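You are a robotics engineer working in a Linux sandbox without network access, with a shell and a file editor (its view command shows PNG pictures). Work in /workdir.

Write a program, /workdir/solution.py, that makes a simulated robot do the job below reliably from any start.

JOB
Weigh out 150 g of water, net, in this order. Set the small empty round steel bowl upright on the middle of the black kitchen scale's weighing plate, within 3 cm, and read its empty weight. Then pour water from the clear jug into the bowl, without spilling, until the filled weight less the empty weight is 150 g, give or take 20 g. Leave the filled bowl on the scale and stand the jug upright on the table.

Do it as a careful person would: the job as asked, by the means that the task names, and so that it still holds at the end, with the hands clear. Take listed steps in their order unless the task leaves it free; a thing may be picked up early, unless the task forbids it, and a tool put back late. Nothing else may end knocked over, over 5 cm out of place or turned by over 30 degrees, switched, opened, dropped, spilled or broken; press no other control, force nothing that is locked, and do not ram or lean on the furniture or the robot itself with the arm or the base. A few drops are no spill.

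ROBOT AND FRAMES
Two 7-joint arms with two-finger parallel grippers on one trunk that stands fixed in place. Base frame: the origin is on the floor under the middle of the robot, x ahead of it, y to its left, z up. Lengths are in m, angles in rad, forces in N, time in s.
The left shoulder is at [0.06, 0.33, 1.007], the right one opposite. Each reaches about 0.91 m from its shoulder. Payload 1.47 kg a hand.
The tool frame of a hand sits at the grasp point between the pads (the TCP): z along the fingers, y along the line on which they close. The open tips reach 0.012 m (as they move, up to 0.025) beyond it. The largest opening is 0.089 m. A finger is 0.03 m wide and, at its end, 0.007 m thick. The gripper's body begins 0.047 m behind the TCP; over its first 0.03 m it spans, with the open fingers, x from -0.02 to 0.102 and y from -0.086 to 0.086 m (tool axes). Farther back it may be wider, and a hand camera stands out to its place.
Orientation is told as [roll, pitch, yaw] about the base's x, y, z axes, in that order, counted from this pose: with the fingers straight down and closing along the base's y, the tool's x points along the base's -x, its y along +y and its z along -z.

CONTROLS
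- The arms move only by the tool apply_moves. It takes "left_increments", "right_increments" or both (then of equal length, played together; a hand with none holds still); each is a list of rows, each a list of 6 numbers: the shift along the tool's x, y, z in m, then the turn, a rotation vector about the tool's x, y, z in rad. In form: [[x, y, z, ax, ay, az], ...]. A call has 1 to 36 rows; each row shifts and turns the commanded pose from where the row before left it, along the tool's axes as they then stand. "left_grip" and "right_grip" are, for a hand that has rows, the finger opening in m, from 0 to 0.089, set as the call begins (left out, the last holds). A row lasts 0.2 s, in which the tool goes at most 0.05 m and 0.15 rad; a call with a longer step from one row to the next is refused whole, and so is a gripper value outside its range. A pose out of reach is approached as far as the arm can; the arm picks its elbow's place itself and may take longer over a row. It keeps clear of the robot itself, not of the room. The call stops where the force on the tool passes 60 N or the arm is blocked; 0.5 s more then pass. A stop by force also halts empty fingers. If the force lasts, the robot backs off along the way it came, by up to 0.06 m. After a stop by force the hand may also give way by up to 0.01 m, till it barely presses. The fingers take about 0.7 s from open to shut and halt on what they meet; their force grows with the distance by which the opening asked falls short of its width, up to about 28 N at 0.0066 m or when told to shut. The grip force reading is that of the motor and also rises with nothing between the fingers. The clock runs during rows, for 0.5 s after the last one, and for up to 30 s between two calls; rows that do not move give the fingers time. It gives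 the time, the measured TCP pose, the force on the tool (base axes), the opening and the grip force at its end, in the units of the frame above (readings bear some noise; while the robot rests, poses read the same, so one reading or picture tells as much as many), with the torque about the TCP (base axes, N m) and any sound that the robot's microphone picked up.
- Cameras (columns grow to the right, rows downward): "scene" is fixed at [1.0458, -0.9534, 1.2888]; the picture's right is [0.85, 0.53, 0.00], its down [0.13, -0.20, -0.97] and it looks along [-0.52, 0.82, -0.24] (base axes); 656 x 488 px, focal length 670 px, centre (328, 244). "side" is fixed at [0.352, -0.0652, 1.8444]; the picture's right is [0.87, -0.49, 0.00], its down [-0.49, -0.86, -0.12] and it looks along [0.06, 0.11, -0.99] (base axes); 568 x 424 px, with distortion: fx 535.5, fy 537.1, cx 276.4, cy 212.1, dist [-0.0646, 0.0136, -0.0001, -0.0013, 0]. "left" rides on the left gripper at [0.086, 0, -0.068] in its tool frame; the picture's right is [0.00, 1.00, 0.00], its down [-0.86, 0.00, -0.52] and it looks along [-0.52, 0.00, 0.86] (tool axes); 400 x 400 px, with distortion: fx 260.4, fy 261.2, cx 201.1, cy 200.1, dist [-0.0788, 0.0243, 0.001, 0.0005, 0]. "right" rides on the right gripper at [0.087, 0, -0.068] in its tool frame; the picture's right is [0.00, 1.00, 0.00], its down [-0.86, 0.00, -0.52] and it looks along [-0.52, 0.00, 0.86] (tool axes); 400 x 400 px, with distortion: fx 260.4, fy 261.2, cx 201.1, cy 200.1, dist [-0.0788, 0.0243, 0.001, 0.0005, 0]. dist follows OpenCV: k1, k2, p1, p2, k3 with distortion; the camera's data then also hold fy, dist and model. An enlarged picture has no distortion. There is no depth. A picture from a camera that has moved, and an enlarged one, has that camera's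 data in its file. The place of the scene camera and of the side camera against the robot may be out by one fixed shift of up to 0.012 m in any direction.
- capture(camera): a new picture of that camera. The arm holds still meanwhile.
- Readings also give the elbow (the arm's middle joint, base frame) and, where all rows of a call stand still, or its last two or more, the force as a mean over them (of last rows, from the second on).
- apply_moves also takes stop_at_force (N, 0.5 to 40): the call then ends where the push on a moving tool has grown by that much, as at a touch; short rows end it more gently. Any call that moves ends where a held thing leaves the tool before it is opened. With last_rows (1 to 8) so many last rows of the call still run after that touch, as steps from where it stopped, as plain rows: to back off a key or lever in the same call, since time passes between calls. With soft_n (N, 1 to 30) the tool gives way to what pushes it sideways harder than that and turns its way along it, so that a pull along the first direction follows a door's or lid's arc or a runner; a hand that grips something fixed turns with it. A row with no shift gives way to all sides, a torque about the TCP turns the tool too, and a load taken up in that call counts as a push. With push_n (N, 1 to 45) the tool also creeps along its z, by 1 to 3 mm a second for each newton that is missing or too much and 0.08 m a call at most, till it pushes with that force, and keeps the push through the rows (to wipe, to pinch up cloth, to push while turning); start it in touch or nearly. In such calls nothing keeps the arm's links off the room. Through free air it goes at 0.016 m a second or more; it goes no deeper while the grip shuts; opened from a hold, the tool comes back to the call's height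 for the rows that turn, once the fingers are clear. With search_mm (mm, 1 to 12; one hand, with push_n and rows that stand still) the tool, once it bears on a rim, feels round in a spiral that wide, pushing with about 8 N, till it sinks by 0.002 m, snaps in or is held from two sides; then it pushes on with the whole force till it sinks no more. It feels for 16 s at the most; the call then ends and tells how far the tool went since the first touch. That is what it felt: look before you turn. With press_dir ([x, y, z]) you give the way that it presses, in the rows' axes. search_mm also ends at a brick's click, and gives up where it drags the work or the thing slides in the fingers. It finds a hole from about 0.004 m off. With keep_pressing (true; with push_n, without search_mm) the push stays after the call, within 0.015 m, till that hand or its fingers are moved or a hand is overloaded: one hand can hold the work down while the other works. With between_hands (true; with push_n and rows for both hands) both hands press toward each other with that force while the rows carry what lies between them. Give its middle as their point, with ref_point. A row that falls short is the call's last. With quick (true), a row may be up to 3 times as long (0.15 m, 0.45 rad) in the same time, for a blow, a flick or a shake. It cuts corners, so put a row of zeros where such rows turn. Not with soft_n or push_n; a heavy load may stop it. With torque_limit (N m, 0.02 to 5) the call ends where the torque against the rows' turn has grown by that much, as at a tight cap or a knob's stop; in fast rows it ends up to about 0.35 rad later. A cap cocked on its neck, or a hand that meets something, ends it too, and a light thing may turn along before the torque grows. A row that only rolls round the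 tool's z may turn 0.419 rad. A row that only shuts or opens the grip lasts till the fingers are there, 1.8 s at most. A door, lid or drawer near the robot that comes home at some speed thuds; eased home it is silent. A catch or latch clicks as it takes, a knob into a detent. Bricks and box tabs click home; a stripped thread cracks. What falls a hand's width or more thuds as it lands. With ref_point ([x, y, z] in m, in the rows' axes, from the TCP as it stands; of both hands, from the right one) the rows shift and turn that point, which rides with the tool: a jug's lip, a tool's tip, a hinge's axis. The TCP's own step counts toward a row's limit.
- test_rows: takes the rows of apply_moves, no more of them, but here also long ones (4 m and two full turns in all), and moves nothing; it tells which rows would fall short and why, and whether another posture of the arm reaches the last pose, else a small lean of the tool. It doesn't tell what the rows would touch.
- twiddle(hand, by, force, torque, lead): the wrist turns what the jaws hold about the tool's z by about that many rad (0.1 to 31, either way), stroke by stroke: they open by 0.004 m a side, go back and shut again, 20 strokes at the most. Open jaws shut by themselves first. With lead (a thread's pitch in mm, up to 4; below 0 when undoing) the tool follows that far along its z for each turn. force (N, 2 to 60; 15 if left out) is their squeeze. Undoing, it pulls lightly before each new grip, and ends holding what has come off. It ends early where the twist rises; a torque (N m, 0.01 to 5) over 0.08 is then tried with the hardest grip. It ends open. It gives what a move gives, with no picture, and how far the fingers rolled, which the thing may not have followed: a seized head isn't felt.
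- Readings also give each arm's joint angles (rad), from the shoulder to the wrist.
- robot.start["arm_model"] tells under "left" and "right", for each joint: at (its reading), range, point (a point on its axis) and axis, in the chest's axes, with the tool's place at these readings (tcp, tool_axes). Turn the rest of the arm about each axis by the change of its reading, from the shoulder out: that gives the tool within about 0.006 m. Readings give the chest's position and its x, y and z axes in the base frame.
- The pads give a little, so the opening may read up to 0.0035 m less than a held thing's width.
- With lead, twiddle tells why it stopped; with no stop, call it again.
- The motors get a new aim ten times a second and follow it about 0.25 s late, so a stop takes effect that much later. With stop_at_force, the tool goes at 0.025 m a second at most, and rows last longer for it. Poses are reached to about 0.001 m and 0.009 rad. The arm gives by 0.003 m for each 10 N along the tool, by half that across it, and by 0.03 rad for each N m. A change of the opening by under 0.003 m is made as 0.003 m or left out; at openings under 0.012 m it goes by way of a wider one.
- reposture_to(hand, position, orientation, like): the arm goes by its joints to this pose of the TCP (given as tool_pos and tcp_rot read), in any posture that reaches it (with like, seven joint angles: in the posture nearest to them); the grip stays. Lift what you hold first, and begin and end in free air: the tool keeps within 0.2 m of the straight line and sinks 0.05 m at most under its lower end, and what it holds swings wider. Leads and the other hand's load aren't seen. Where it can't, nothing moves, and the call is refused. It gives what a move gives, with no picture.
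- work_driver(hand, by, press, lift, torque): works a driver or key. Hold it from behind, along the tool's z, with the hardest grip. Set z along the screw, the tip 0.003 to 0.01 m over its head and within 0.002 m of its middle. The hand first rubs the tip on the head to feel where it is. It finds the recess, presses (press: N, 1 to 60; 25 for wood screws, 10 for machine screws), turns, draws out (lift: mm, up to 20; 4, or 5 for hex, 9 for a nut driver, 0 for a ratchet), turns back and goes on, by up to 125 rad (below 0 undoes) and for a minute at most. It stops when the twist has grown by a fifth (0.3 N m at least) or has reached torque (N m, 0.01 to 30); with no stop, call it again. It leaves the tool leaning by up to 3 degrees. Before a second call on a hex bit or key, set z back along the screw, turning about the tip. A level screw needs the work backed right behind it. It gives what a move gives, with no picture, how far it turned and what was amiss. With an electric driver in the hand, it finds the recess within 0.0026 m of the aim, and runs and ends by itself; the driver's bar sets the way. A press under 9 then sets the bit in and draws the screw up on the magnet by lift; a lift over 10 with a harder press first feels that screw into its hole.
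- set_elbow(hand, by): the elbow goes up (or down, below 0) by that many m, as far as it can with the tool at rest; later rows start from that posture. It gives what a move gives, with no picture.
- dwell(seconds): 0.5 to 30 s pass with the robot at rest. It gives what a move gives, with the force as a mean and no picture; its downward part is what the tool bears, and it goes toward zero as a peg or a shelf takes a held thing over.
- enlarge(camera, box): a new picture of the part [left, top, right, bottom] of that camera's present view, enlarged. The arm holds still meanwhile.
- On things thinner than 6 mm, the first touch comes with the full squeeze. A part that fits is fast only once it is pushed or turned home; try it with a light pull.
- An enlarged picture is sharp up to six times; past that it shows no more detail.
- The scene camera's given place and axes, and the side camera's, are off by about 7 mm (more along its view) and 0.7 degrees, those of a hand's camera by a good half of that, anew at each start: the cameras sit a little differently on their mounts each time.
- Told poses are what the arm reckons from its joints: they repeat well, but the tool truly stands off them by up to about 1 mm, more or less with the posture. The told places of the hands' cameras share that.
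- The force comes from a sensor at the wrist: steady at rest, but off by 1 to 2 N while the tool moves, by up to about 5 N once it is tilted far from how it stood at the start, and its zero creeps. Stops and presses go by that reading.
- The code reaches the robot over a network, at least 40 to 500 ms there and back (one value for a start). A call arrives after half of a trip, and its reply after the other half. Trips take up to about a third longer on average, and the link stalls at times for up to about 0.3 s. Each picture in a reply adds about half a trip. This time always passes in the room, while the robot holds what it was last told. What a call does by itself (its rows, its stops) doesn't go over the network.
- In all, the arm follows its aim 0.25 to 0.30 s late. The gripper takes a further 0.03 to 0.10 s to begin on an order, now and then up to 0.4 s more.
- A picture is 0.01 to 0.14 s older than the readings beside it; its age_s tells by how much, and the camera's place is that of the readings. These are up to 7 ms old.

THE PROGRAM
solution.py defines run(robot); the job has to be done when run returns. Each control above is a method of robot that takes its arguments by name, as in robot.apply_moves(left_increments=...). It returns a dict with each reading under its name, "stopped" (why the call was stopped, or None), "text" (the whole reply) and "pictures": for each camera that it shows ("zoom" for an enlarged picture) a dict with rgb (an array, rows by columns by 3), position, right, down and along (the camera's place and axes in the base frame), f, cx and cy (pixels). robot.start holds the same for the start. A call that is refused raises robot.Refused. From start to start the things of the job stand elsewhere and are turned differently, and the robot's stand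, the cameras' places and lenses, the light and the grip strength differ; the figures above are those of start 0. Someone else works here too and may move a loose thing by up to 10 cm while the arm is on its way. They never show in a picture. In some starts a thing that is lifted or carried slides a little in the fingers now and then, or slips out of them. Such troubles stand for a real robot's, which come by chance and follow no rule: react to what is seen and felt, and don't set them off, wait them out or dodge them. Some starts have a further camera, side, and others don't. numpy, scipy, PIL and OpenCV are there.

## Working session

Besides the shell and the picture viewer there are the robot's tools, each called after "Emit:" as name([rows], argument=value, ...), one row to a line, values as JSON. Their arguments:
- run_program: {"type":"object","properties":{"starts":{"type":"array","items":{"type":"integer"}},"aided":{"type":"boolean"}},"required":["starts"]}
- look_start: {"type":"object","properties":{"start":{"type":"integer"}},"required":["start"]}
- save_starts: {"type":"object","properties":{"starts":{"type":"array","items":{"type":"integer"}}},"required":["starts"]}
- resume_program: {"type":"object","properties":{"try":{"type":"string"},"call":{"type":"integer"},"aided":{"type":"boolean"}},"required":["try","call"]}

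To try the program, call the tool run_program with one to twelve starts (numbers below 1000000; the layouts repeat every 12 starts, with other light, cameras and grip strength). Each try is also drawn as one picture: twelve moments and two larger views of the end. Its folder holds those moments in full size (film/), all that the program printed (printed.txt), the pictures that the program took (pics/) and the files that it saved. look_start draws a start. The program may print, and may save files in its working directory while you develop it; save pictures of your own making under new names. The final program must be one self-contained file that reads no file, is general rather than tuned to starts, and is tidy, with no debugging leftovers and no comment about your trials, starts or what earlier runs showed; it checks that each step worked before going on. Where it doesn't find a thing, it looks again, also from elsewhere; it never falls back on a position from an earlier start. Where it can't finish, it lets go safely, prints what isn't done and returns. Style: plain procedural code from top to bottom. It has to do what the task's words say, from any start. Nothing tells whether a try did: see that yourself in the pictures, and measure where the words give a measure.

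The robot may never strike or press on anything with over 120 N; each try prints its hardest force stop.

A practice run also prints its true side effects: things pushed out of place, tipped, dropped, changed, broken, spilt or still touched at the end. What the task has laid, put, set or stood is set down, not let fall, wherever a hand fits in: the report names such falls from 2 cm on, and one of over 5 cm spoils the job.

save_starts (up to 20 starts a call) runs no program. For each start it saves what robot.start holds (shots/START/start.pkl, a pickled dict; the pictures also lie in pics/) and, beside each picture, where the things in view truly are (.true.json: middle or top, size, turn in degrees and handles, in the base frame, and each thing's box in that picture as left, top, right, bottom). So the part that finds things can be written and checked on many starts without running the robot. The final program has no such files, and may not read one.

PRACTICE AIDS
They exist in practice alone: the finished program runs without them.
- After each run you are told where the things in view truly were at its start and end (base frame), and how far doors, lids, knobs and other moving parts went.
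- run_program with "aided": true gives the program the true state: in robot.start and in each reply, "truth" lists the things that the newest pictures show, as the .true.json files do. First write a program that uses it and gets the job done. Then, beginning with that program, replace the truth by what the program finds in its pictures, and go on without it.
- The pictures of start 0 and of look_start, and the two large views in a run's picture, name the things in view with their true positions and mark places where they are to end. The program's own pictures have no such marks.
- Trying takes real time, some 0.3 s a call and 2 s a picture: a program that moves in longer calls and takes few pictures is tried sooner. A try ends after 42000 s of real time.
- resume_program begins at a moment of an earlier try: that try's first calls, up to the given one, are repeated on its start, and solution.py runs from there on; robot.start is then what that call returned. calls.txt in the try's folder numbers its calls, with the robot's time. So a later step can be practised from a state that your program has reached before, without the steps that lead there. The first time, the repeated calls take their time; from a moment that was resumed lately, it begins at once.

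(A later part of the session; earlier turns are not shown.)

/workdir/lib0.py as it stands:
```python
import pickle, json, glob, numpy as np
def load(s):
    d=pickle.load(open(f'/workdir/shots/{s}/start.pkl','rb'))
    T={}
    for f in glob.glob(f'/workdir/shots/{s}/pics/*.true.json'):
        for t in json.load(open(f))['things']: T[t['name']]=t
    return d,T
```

View /workdir/v/m_scene.png

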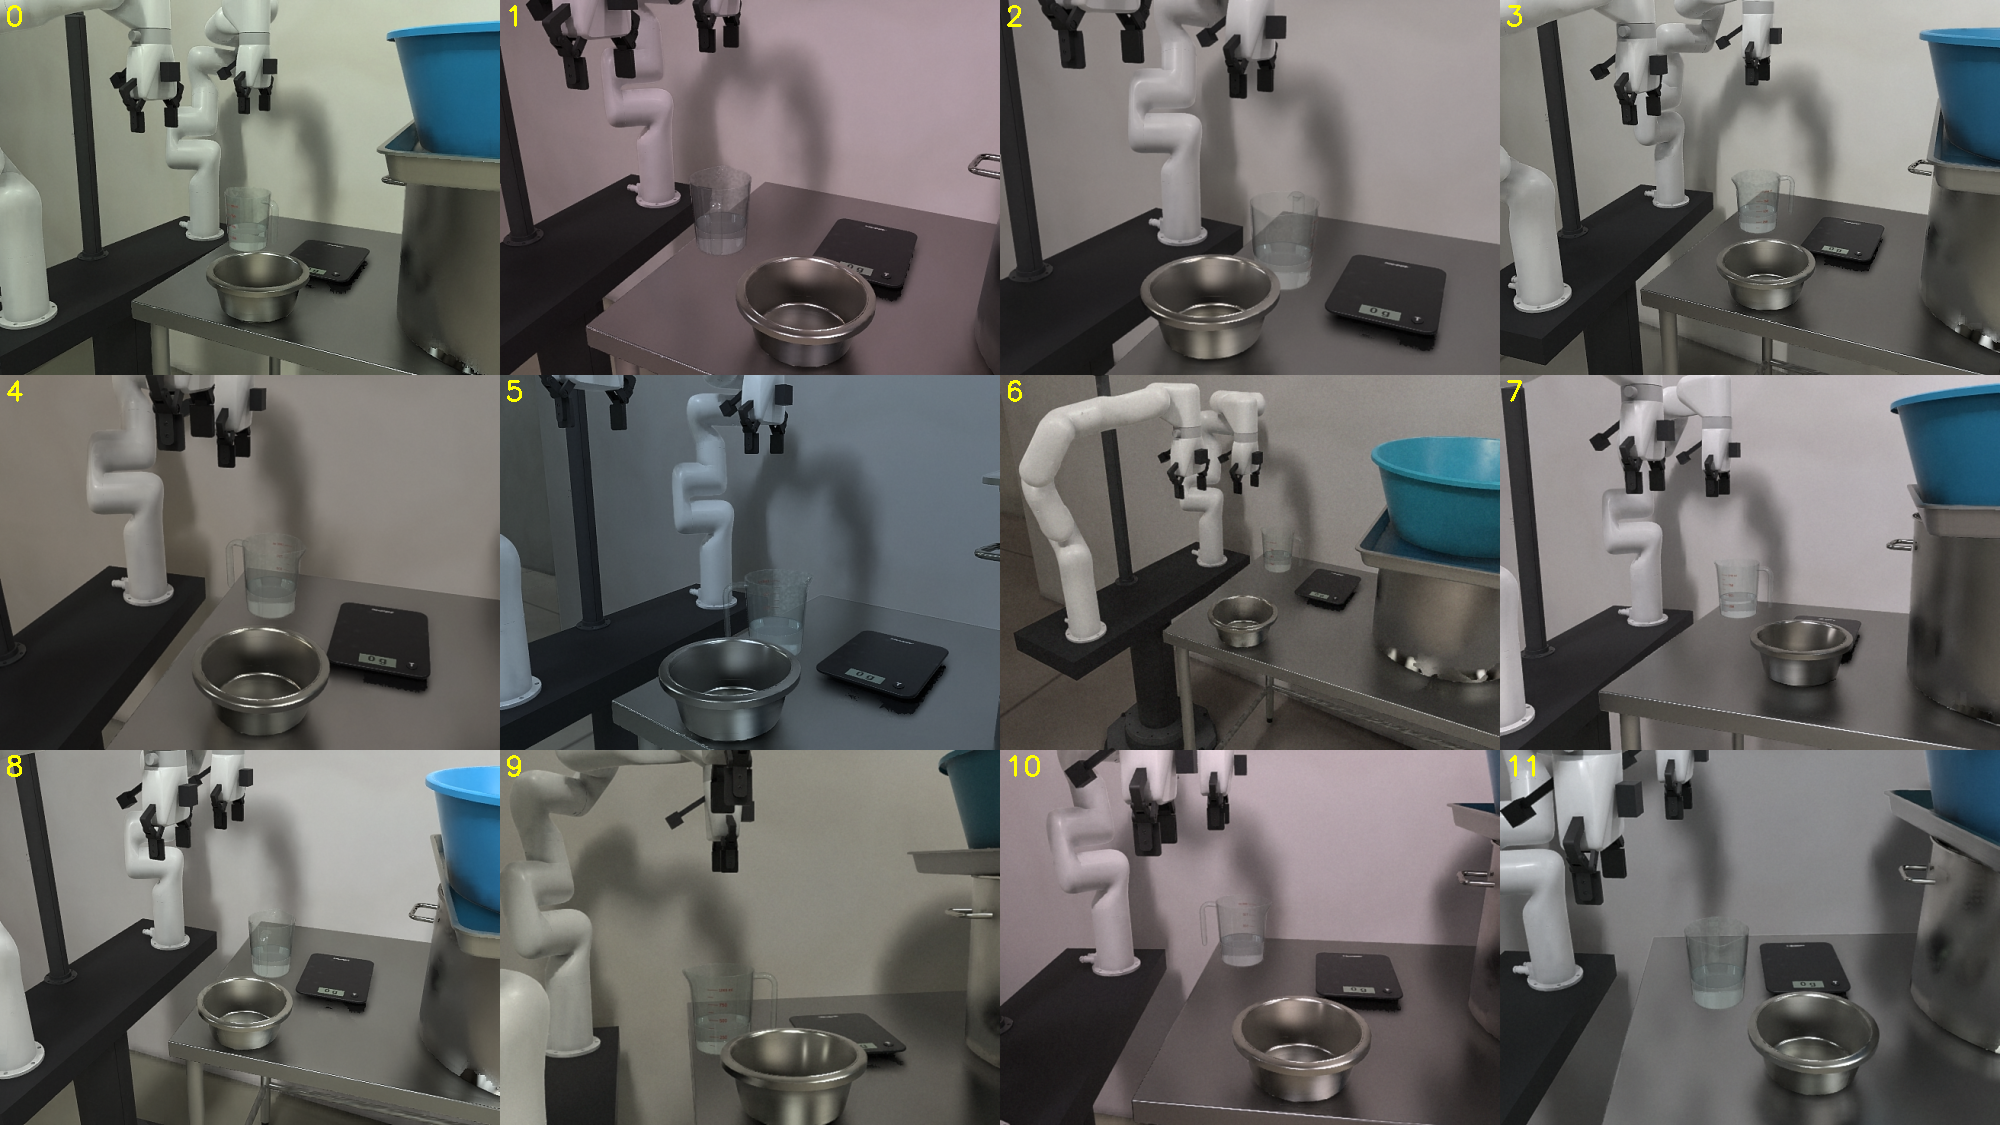

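View /workdir/v/m_side.png

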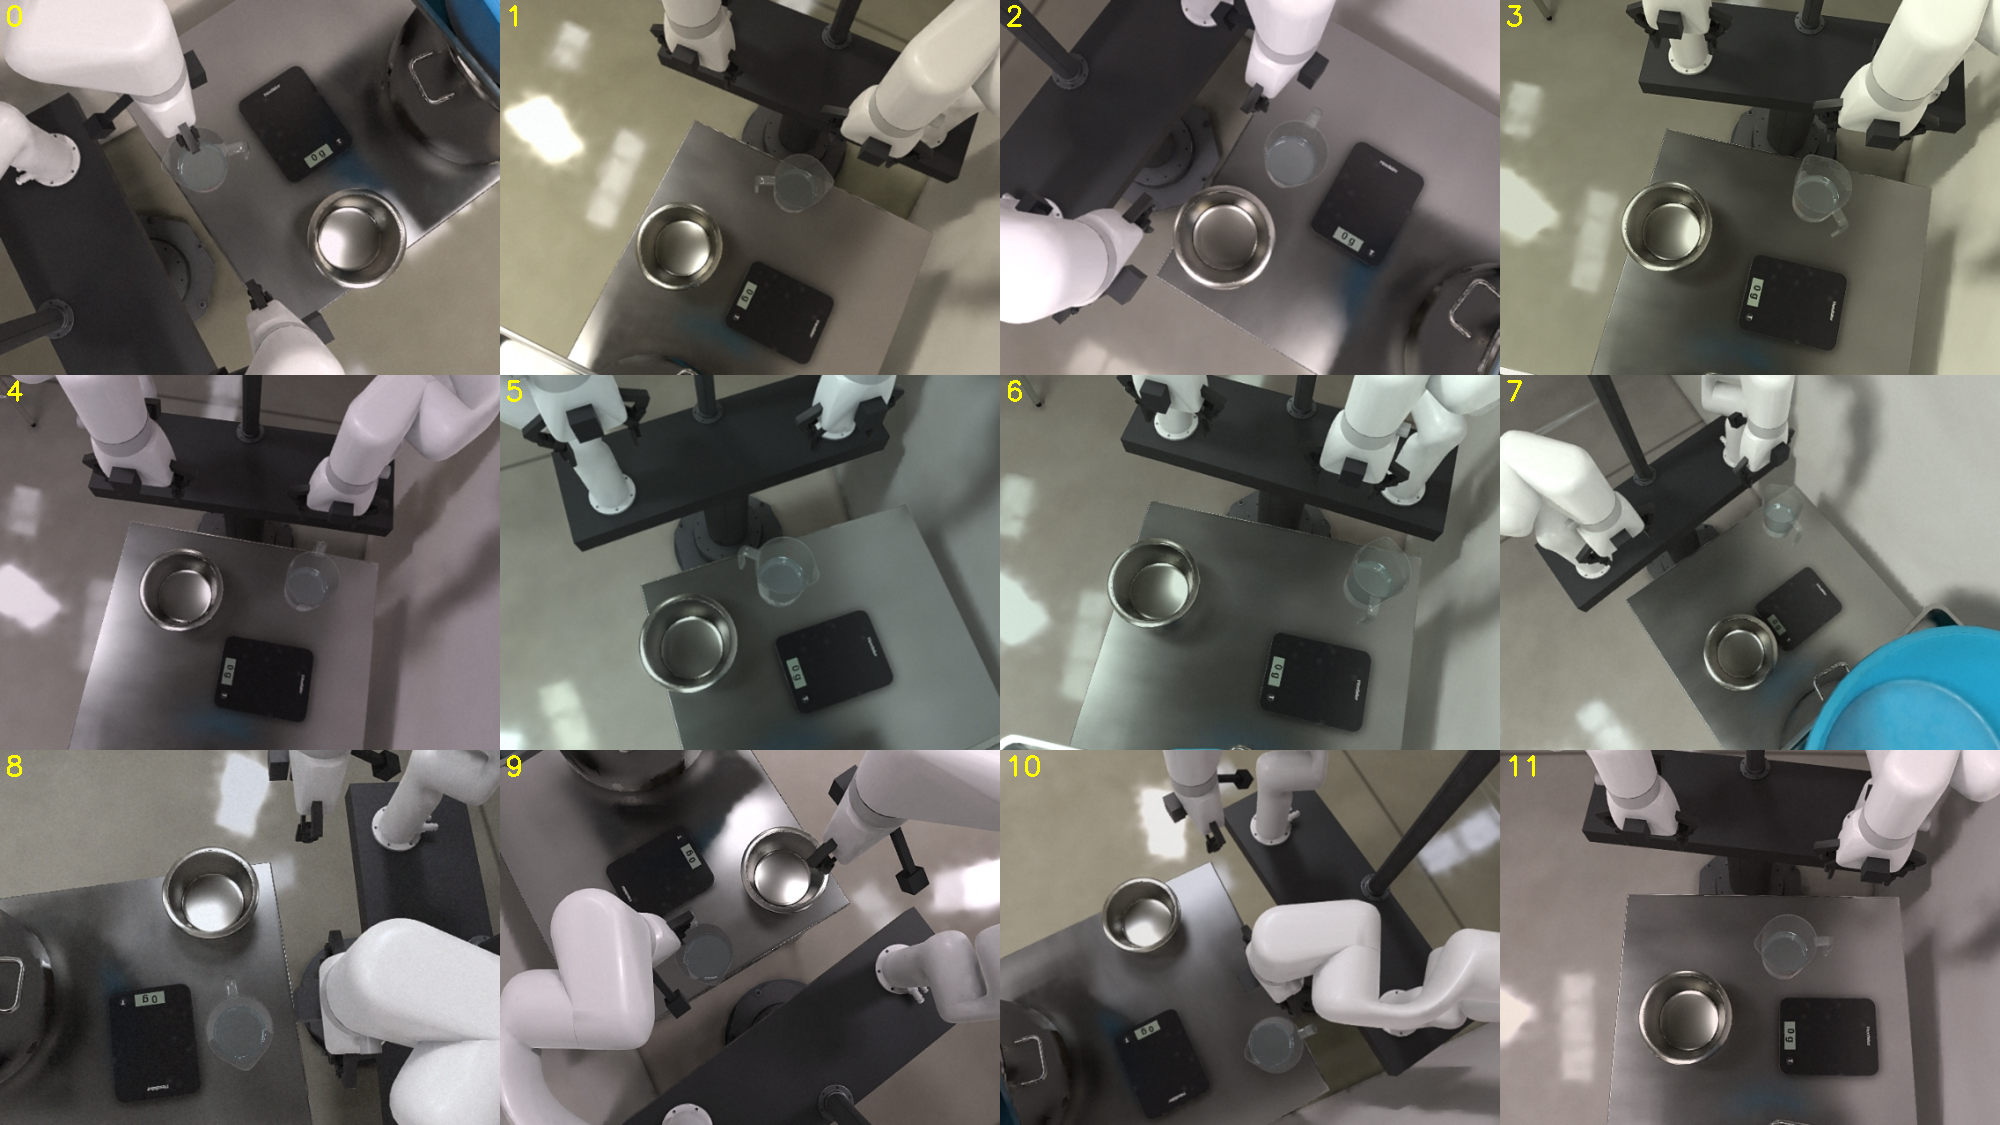

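View /workdir/v/m_left.png

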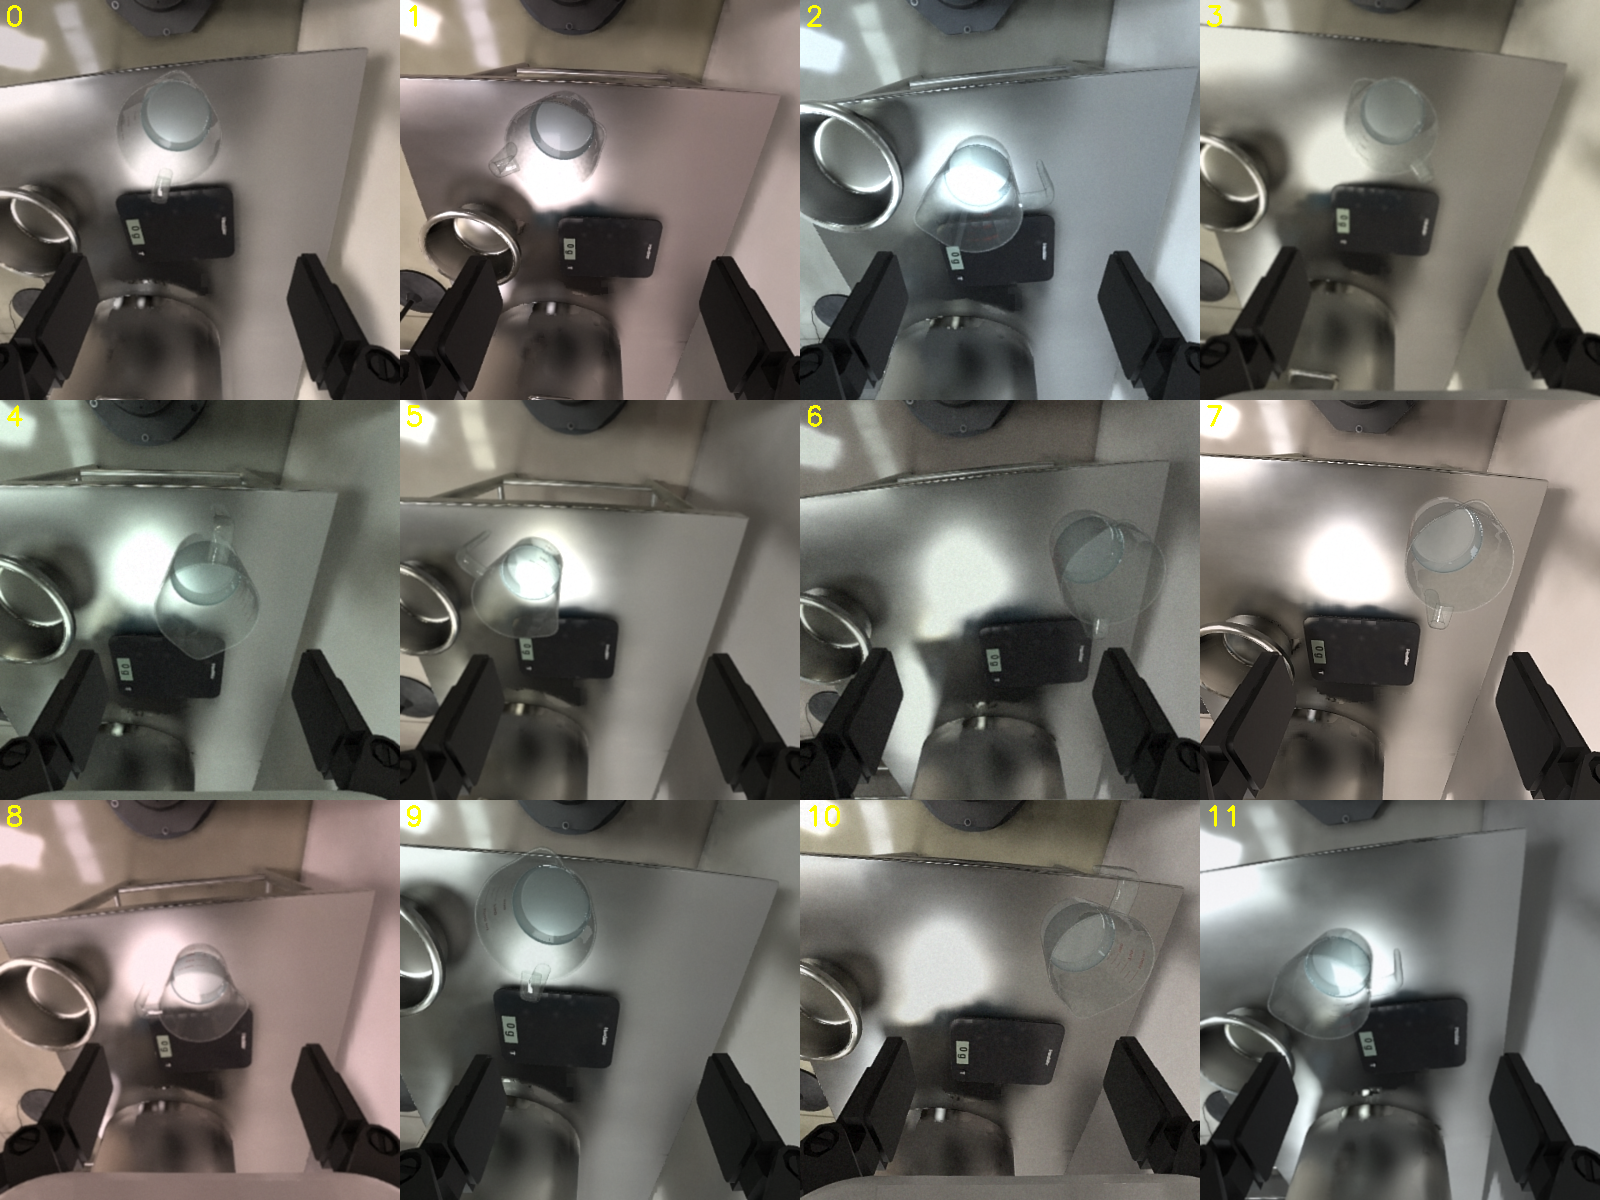

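Emit:
save_starts(starts=[20,21,22,23,24,25,26,27,28,29,30,31,1000,1001,5002,70003,123456,999999,500001,31337])

```text
shots/20: start.pkl, pics/000_scene.true.json, pics/000_right.true.json, pics/000_left.true.json, pics/000_side.true.json
shots/21: start.pkl, pics/000_scene.true.json, pics/000_right.true.json, pics/000_left.true.json, pics/000_side.true.json
shots/22: start.pkl, pics/000_scene.true.json, pics/000_right.true.json, pics/000_left.true.json, pics/000_side.true.json
shots/23: start.pkl, pics/000_scene.true.json, pics/000_right.true.json, pics/000_left.true.json, pics/000_side.true.json
shots/24: start.pkl, pics/000_scene.true.json, pics/000_right.true.json, pics/000_left.true.json, pics/000_side.true.json
shots/25: start.pkl, pics/000_scene.true.json, pics/000_right.true.json, pics/000_left.true.json, pics/000_side.true.json
shots/26: start.pkl, pics/000_scene.true.json, pics/000_right.true.json, pics/000_left.true.json, pics/000_side.true.json
shots/27: start.pkl, pics/000_scene.true.json, pics/000_right.true.json, pics/000_left.true.json, pics/000_side.true.json
shots/28: start.pkl, pics/000_scene.true.json, pics/000_right.true.json, pics/000_left.true.json, pics/000_side.true.json
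shots/29: start.pkl, pics/000_scene.true.json, pics/000_right.true.json, pics/000_left.true.json, pics/000_side.true.json
shots/30: start.pkl, pics/000_scene.true.json, pics/000_right.true.json, pics/000_left.true.json, pics/000_side.true.json
shots/31: start.pkl, pics/000_scene.true.json, pics/000_right.true.json, pics/000_left.true.json, pics/000_side.true.json
shots/1000: start.pkl, pics/000_scene.true.json, pics/000_right.true.json, pics/000_left.true.json, pics/000_side.true.json
shots/1001: start.pkl, pics/000_scene.true.json, pics/000_right.true.json, pics/000_left.true.json, pics/000_side.true.json
shots/5002: start.pkl, pics/000_scene.true.json, pics/000_right.true.json, pics/000_left.true.json, pics/000_side.true.json
shots/70003: start.pkl, pics/000_scene.true.json, pics/000_right.true.json, pics/000_left.true.json, pics/000_side.true.json
shots/123456: start.pkl, pics/000_scene.true.json, pics/000_right.true.json, pics/000_left.true.json, pics/000_side.true.json
shots/999999: start.pkl, pics/000_scene.true.json, pics/000_right.true.json, pics/000_left.true.json, pics/000_side.true.json
shots/500001: start.pkl, pics/000_scene.true.json, pics/000_right.true.json, pics/000_left.true.json, pics/000_side.true.json
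shots/31337: start.pkl, pics/000_scene.true.json, pics/000_right.true.json, pics/000_left.true.json, pics/000_side.true.json
```

```bash
cd /workdir; python3 -c "
from lib0 import *
for s in [20,24,1000,1001,5002,70003,123456,999999,500001,31337]:
    d,T=load(s)
    print(s,s%12,[(t.get('centre'),t.get('size'),t.get('yaw')) for n,t in sorted(T.items()) if n in('steel bowl','drinking water jug')], d['pictures']['left']['f'])
"
pip list 2>/dev/null | head -50; which gcc g++ cc; free -g
cat > solution.py <<'E'
import numpy as np, pickle
def proj(p,X):
    d=np.asarray(X)-p['position']; z=d@p['along']
    return np.array([p['cx']+p['f']*(d@p['right'])/z, p['cy']+p['f']*(d@p['down'])/z]), p['f']/z
def run(robot):
    print(robot.start['truth'])
    T={t['name']:t for t in robot.start['truth']}
    out=[]
    for n,key in (('drinking water jug','centre'),('steel bowl','centre'),('portion scale pan','top')):
        for cam in ('scene','side'):
            c,s=proj(robot.start['pictures'][cam],T[n][key])
            h=s*(0.11 if key=='centre' else 0.15)
            r=robot.enlarge(camera=cam,box=[int(c[0]-h),int(c[1]-h),int(c[0]+h),int(c[1]+h)])
            print(r['text'], list(r), {k:(v if k!='rgb' else v.shape) for k,v in r['pictures']['zoom'].items()})
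E
```

```text
20 8 [([0.477, 0.139, 0.885], [0.173, 0.12, 0.145], -82.0), ([0.522, -0.128, 0.853], [0.18, 0.18, 0.081], -17.0)] 260.4
24 0 [([0.375, 0.116, 0.896], [0.173, 0.12, 0.145], -13.0), ([0.562, -0.163, 0.864], [0.18, 0.18, 0.081], -88.0)] 260.4
1000 4 [([0.395, 0.211, 0.89], [0.173, 0.12, 0.145], 170.0), ([0.463, -0.089, 0.858], [0.18, 0.18, 0.081], -96.0)] 260.4
1001 5 [([0.469, -0.031, 0.891], [0.173, 0.12, 0.145], -134.0), ([0.541, -0.253, 0.859], [0.18, 0.18, 0.081], 85.0)] 260.4
5002 10 [([0.396, 0.218, 0.886], [0.173, 0.12, 0.145], 170.0), ([0.526, -0.224, 0.854], [0.18, 0.18, 0.081], -162.0)] 260.4
70003 7 [([0.41, 0.205, 0.893], [0.173, 0.12, 0.145], -9.0), ([0.624, -0.151, 0.861], [0.18, 0.18, 0.081], -1.0)] 260.4
123456 0 [([0.375, 0.116, 0.896], [0.173, 0.12, 0.145], -13.0), ([0.562, -0.163, 0.864], [0.18, 0.18, 0.081], -88.0)] 260.4
999999 3 [([0.476, 0.057, 0.889], [0.173, 0.12, 0.145], 34.0), ([0.581, -0.273, 0.857], [0.18, 0.18, 0.081], -166.0)] 260.4
500001 9 [([0.372, 0.039, 0.891], [0.173, 0.12, 0.145], -14.0), ([0.411, -0.21, 0.859], [0.18, 0.18, 0.081], 111.0)] 260.4
31337 5 [([0.469, -0.031, 0.891], [0.173, 0.12, 0.145], -134.0), ([0.541, -0.253, 0.859], [0.18, 0.18, 0.081], 85.0)] 260.4
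               total        used        free      shared  buff/cache   available
Mem:               3           0           3           0           0           3
Swap:              0           0           0which: no gcc in (/usr/local/sbin:/usr/local/bin:/usr/sbin:/usr/bin:/sbin:/bin)
which: no g++ in (/usr/local/sbin:/usr/local/bin:/usr/sbin:/usr/bin:/sbin:/bin)
which: no cc in (/usr/local/sbin:/usr/local/bin:/usr/sbin:/usr/bin:/sbin:/bin)
```

Emit:
run_program(starts=[8,10], aided=true)

```text
start 8: the program ran to its end; ended at 4 s after 6 calls; force stops 0; side effects: none; picture: runs/003_start8/film.png
truly, at the start (base frame, m): steel bowl middle [0.522, -0.128, 0.853], turned -17.0 degrees; portion scale pan top [0.648, 0.18, 0.83], turned 5.0 degrees; drinking water jug middle [0.478, 0.139, 0.885], turned -82.0 degrees
truly, at the end (base frame, m): steel bowl middle [0.522, -0.128, 0.853], turned -17.0 degrees; portion scale pan top [0.648, 0.18, 0.83], turned 5.0 degrees; drinking water jug middle [0.478, 0.139, 0.885], turned -82.0 degrees
0.478, 0.139, 0.885], 'size': [0.173, 0.12, 0.145], 'yaw': -82.0, 'tilt': 0, 'foot_top_z': [0.812, 0.957], 'handles': [[0.489, 0.06, 0.892]]}]
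4.32 times; it has an f, cx and cy of its own ['stopped', 'text', '4.32 times; it has an f, cx and cy of its own', 'truth', 'pictures'] {'position': array([ 0.8783, -0.9673,  1.4554]), 'right': array([0.9211, 0.3893, 0.    ]), 'down': array([ 0.159 , -0.3762, -0.9128]), 'along': array([-0.3554,  0.8408, -0.4084]), 'f': 2895.1, 'cx': 192.0, 'cy': 155.5, 'age_s': 0.089, 'rgb': (488, 656, 3)}
3.22 times; it has an f, cx and cy of its own ['stopped', 'text', '3.22 times; it has an f, cx and cy of its own', 'truth', 'pictures'] {'position': array([0.4713, 0.2102, 1.774 ]), 'right': array([-0.9992,  0.0389,  0.    ]), 'down': array([ 0.0376,  0.9651, -0.2593]), 'along': array([-0.0101, -0.2591, -0.9658]), 'f': 1664.1, 'cx': 302.7, 'cy': -96.2, 'age_s': 0.069, 'rgb': (421, 568, 3)}
3.56 times; it has an f, cx and cy of its own ['stopped', 'text', '3.56 times; it has an f, cx and cy of its own', 'truth', 'pictures'] {'position': array([ 0.8783, -0.9673,  1.4554]), 'right': array([0.9211, 0.3893, 0.    ]), 'down': array([ 0.159 , -0.3762, -0.9128]), 'along': array([-0.3554,  0.8408, -0.4084]), 'f': 2387.9, 'cx': 333.3, 'cy': -146.0, 'age_s': 0.087, 'rgb': (488, 656, 3)}
3.63 times; it has an f, cx and cy of its own ['stopped', 'text', '3.63 times; it has an f, cx and cy of its own', 'truth', 'pictures'] {'position': array([0.4713, 0.2102, 1.774 ]), 'right': array([-0.9992,  0.0389,  0.    ]), 'down': array([ 0.0376,  0.9651, -0.2593]), 'along': array([-0.0101, -0.2591, -0.9658]), 'f': 1874.4, 'cx': 409.1, 'cy': 378.0, 'age_s': 0.09, 'rgb': (421, 568, 3)}
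3.15 times; it has an f, cx and cy of its own ['stopped', 'text', '3.15 times; it has an f, cx and cy of its own', 'truth', 'pictures'] {'position': array([ 0.8783, -0.9673,  1.4554]), 'right': array([0.9211, 0.3893, 0.    ]), 'down': array([ 0.159 , -0.3762, -0.9128]), 'along': array([-0.3554,  0.8408, -0.4084]), 'f': 2110.6, 'cx': -51.4, 'cy': 78.7, 'age_s': 0.088, 'rgb': (488, 656, 3)}
2.45 times; it has an f, cx and cy of its own ['stopped', 'text', '2.45 times; it has an f, cx and cy of its own', 'truth', 'pictures'] {'position': array([0.4713, 0.2102, 1.774 ]), 'right': array([-0.9992,  0.0389,  0.    ]), 'down': array([ 0.0376,  0.9651, -0.2593]), 'along': array([-0.0101, -0.2591, -0.9658]), 'f': 1264.0, 'cx': 534.5, 'cy': -97.4, 'age_s': 0.111, 'rgb': (421, 568, 3)}

start 10: the program crashed; ended at 0 s after 3 calls; force stops 0; side effects: none; picture: runs/003_start10/film.png
truly, at the start (base frame, m): steel bowl middle [0.526, -0.224, 0.854], turned -162.0 degrees; portion scale pan top [0.663, 0.13, 0.831], turned -4.0 degrees; drinking water jug middle [0.396, 0.218, 0.886], turned 170.0 degrees; portion scale middle [0.661, 0.113, 0.822], turned -4.0 degrees
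truly, at the end (base frame, m): steel bowl middle [0.526, -0.224, 0.854], turned -162.0 degrees; portion scale pan top [0.663, 0.13, 0.831], turned -4.0 degrees; drinking water jug middle [0.396, 0.218, 0.886], turned 170.0 degrees; portion scale middle [0.661, 0.113, 0.822], turned -4.0 degrees
[{'name': 'steel bowl', 'centre': [0.526, -0.224, 0.854], 'size': [0.18, 0.18, 0.081], 'yaw': -162.0, 'tilt': 0, 'foot_top_z': [0.813, 0.894]}, {'name': 'portion scale pan', 'top': [0.663, 0.13, 0.831], 'size': [0.146, 0.14], 'yaw': -4.0}, {'name': 'drinking water jug', 'centre': [0.396, 0.218, 0.886], 'size': [0.173, 0.12, 0.145], 'yaw': 170.0, 'tilt': 0, 'foot_top_z': [0.813, 0.958], 'handles': [[0.317, 0.233, 0.893]]}, {'name': 'portion scale', 'centre': [0.661, 0.113, 0.822], 'size': [0.17, 0.22, 0.018], 'yaw': -4.0, 'tilt': 0, 'foot_top_z': [0.813, 0.831]}]
4.00 times; it has an f, cx and cy of its own ['stopped', 'text', '4.00 times; it has an f, cx and cy of its own', 'truth', 'pictures'] {'position': array([ 0.4903, -0.8332,  1.2609]), 'right': array([0.9987, 0.0505, 0.    ]), 'down': array([ 0.017 , -0.3354, -0.9419]), 'along': array([-0.0476,  0.9407, -0.3358]), 'f': 2476.7, 'cx': 420.0, 'cy': 248.0, 'age_s': 0.102, 'rgb': (488, 656, 3)}
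3.84 times; it has an f, cx and cy of its own ['stopped', 'text', '3.84 times; it has an f, cx and cy of its own', 'truth', 'pictures'] {'position': array([0.4861, 0.1873, 1.8495]), 'right': array([-0.8526,  0.5225,  0.    ]), 'down': array([ 0.504 ,  0.8224, -0.2639]), 'along': array([-0.1379, -0.225 , -0.9646]), 'f': 1767.6, 'cx': 108.2, 'cy': -233.8, 'age_s': 0.117, 'rgb': (421, 568, 3)}
Traceback (most recent call last):
  File "solution.py", line 13, in run
    r=robot.enlarge(camera=cam,box=[int(c[0]-h),int(c[1]-h),int(c[0]+h),int(c[1]+h)])
Refused: 497 is not a number from 0 to 488
```

```bash
cd /workdir; ls -R runs | head -60; cat runs/003_start8/calls.txt; cat > mont.py <<'E'
import sys, cv2, numpy as np, glob
def mont(files,out,cols=3,w=600,h=None,label=True):
    ims=[]
    for f in files:
        im=cv2.imread(f) if isinstance(f,str) else f
        if h is None: h=int(w*im.shape[0]/im.shape[1])
        s=min(w/im.shape[1],h/im.shape[0])
        im=cv2.resize(im,None,fx=s,fy=s,interpolation=cv2.INTER_AREA if s<1 else cv2.INTER_CUBIC)
        o=np.zeros((h,w,3),np.uint8); o[:min(h,im.shape[0]),:min(w,im.shape[1])]=im[:h,:w]
        if label and isinstance(f,str): cv2.putText(o,f.split('/')[-1][:-4],(4,16),0,0.5,(0,255,255),1)
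        ims.append(o)
    while len(ims)%cols: ims.append(np.zeros_like(ims[0]))
    cv2.imwrite(out,np.vstack([np.hstack(ims[i:i+cols]) for i in range(0,len(ims),cols)]))
if __name__=='__main__':
    mont(sys.argv[4:],sys.argv[1],int(sys.argv[2]),int(sys.argv[3]))
E
python3 mont.py v/a.png 2 656 $(ls runs/003_start8/pics/*zoom*.png | sed -n '1p;2p;3p;6p') $(ls runs/003_start10/pics/*zoom*.png)
```

```text
runs:
003_start10
003_start8

runs/003_start10:
calls.txt
film
film.png
pics
printed.txt
solution.py

runs/003_start10/film:
00_0s.png
01_0s.png
02_0s.png
03_0s.png
04_0s.png
05_0s.png
06_0s.png
07_0s.png
08_0s.png
09_0s.png
10_0s.png
11_0s.png

runs/003_start10/pics:
000_left.json
000_left.png
000_right.json
000_right.png
000_scene.json
000_scene.png
000_side.json
000_side.png
001_zoom.json
001_zoom.png
002_zoom.json
002_zoom.png

runs/003_start8:
calls.txt
film
film.png
pics
printed.txt
solution.py

runs/003_start8/film:
00_0s.png
01_0s.png
02_0s.png
03_0s.png
04_0s.png
05_0s.png
06_4s.png
07_4s.png
08_4s.png
09_4s.png
10_4s.png
1 0.2 s enlarge
2 0.9 s enlarge
3 1.5 s enlarge
4 2.1 s enlarge
5 2.6 s enlarge
6 3.2 s enlarge
```

View /workdir/v/a.png

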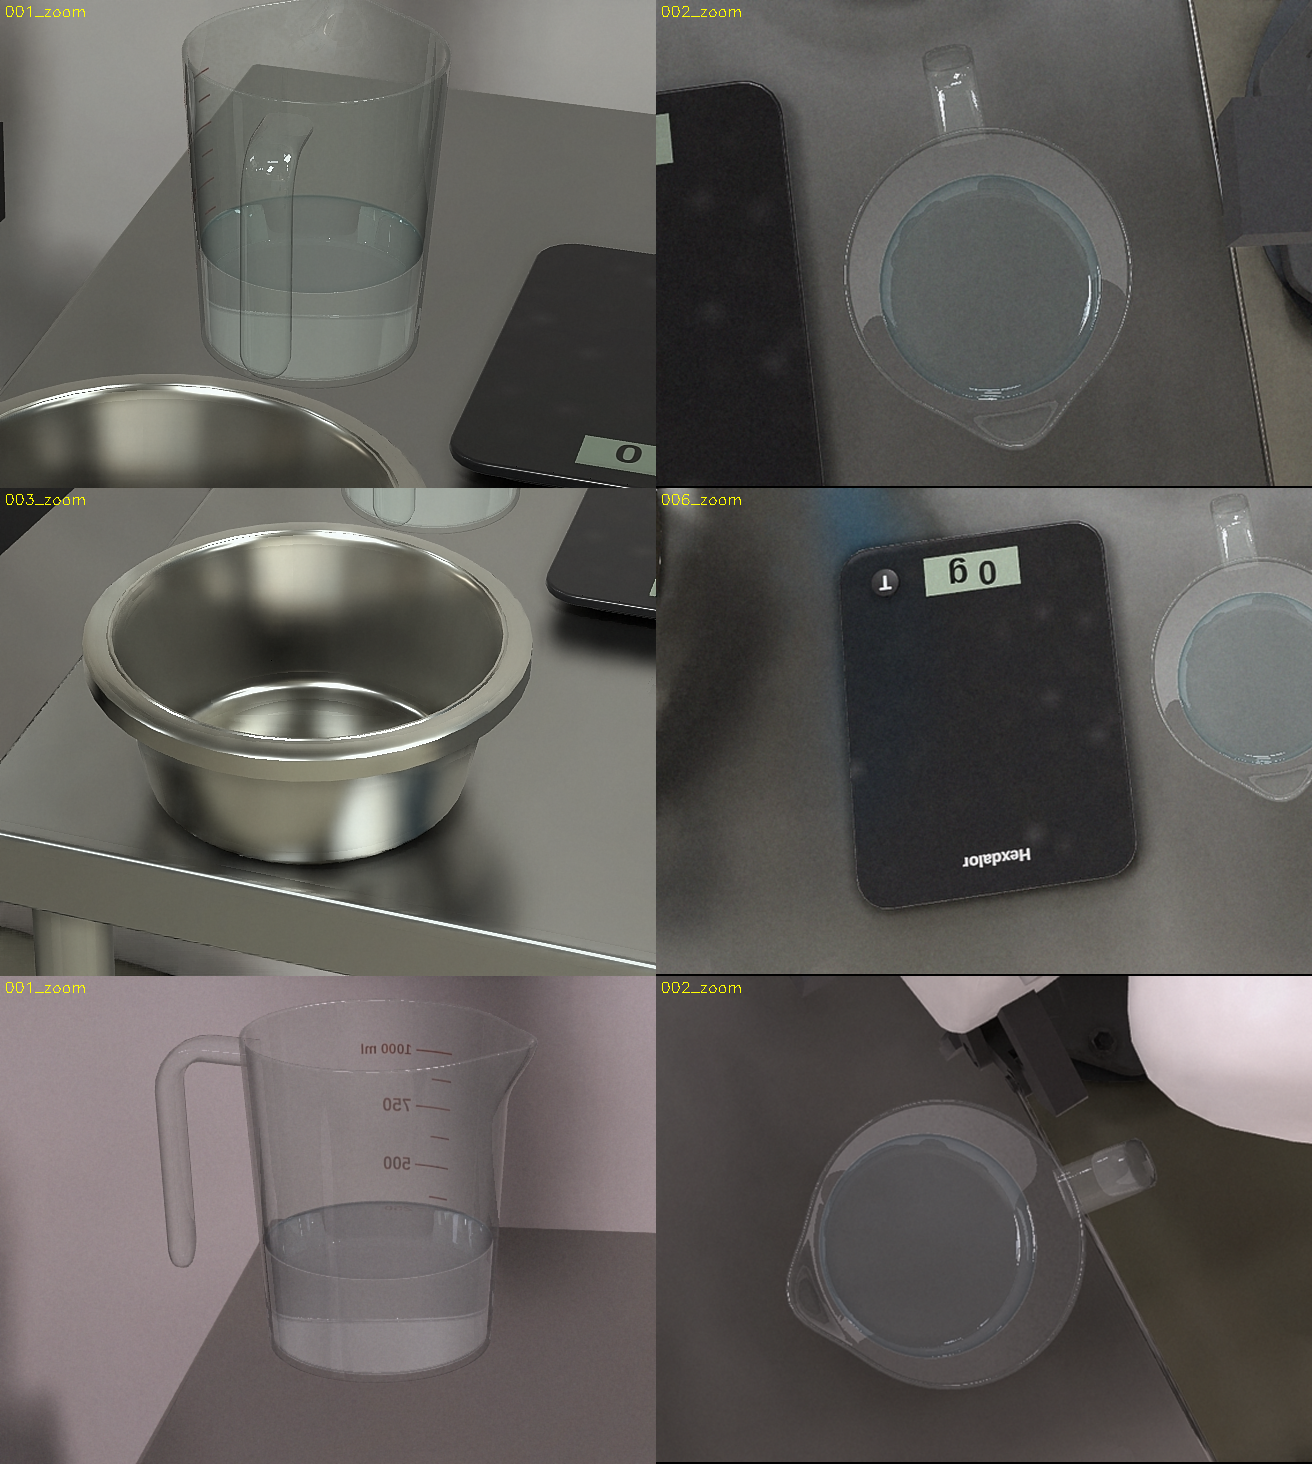

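```bash
cd /workdir; cat >> lib0.py <<'E'
import cv2
def project(p,X):
    d=np.asarray(X,float)-p['position']; z=d@p['along']
    x=(d@p['right'])/z; y=(d@p['down'])/z
    if 'dist' in p:
        k1,k2,p1,p2,k3=p['dist']; r2=x*x+y*y; g=1+k1*r2+k2*r2*r2+k3*r2**3
        x,y=x*g+2*p1*x*y+p2*(r2+2*x*x), y*g+p1*(r2+2*y*y)+2*p2*x*y
    return np.stack([p['cx']+p['f']*x,p['cy']+p.get('fy',p['f'])*y],-1)
def ray(p,u,v):
    if 'dist' in p:
        K=np.array([[p['f'],0,p['cx']],[0,p['fy'],p['cy']],[0,0,1]])
        x,y=cv2.undistortPoints(np.array([[[u,v]]],float),K,np.array(p['dist'],float))[0,0]
    else: x,y=(u-p['cx'])/p['f'],(v-p['cy'])/p['f']
    return p['along']+x*p['right']+y*p['down']
def onz(p,u,v,z):
    d=ray(p,u,v); return p['position']+d*(z-p['position'][2])/d[2]
def ortho(p,z,x0,x1,y0,y1,res):
    xs=np.arange(x1,x0,-res); ys=np.arange(y1,y0,-res)
    X,Y=np.meshgrid(xs,ys,indexing='ij')
    uv=project(p,np.stack([X,Y,np.full_like(X,z)],-1)).astype(np.float32)
    return cv2.remap(p['rgb'],uv[...,0],uv[...,1],cv2.INTER_LINEAR)
def loadpic(f):
    p=json.load(open(f[:-4]+'.json'))
    p={k:(np.array(v) if isinstance(v,list) else v) for k,v in p.items()}
    p['rgb']=cv2.imread(f)[...,::-1].copy(); return p
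E
python3 -c "
from lib0 import *
from mont import mont
ims=[]
for s in range(12):
    d,T=load(s); z=T['steel bowl']['foot_top_z'][0]
    im=ortho(d['pictures']['left'],z,0.1,1.2,-0.5,0.7,0.0025)[...,::-1].copy()
    for k in range(0,480,40):
        for j in range(0,440,40): cv2.circle(im,(k,j),1,(0,255,255),-1)
    cv2.line(im,(280,0),(280,440),(0,0,255),1); cv2.line(im,(0,160),(480,160),(0,0,255),1);cv2.line(im,(80,0),(80,440),(255,0,0),1)
    ims.append(im)
mont(ims,'v/a.png',4,480)
"

```

```text
(no output)
```

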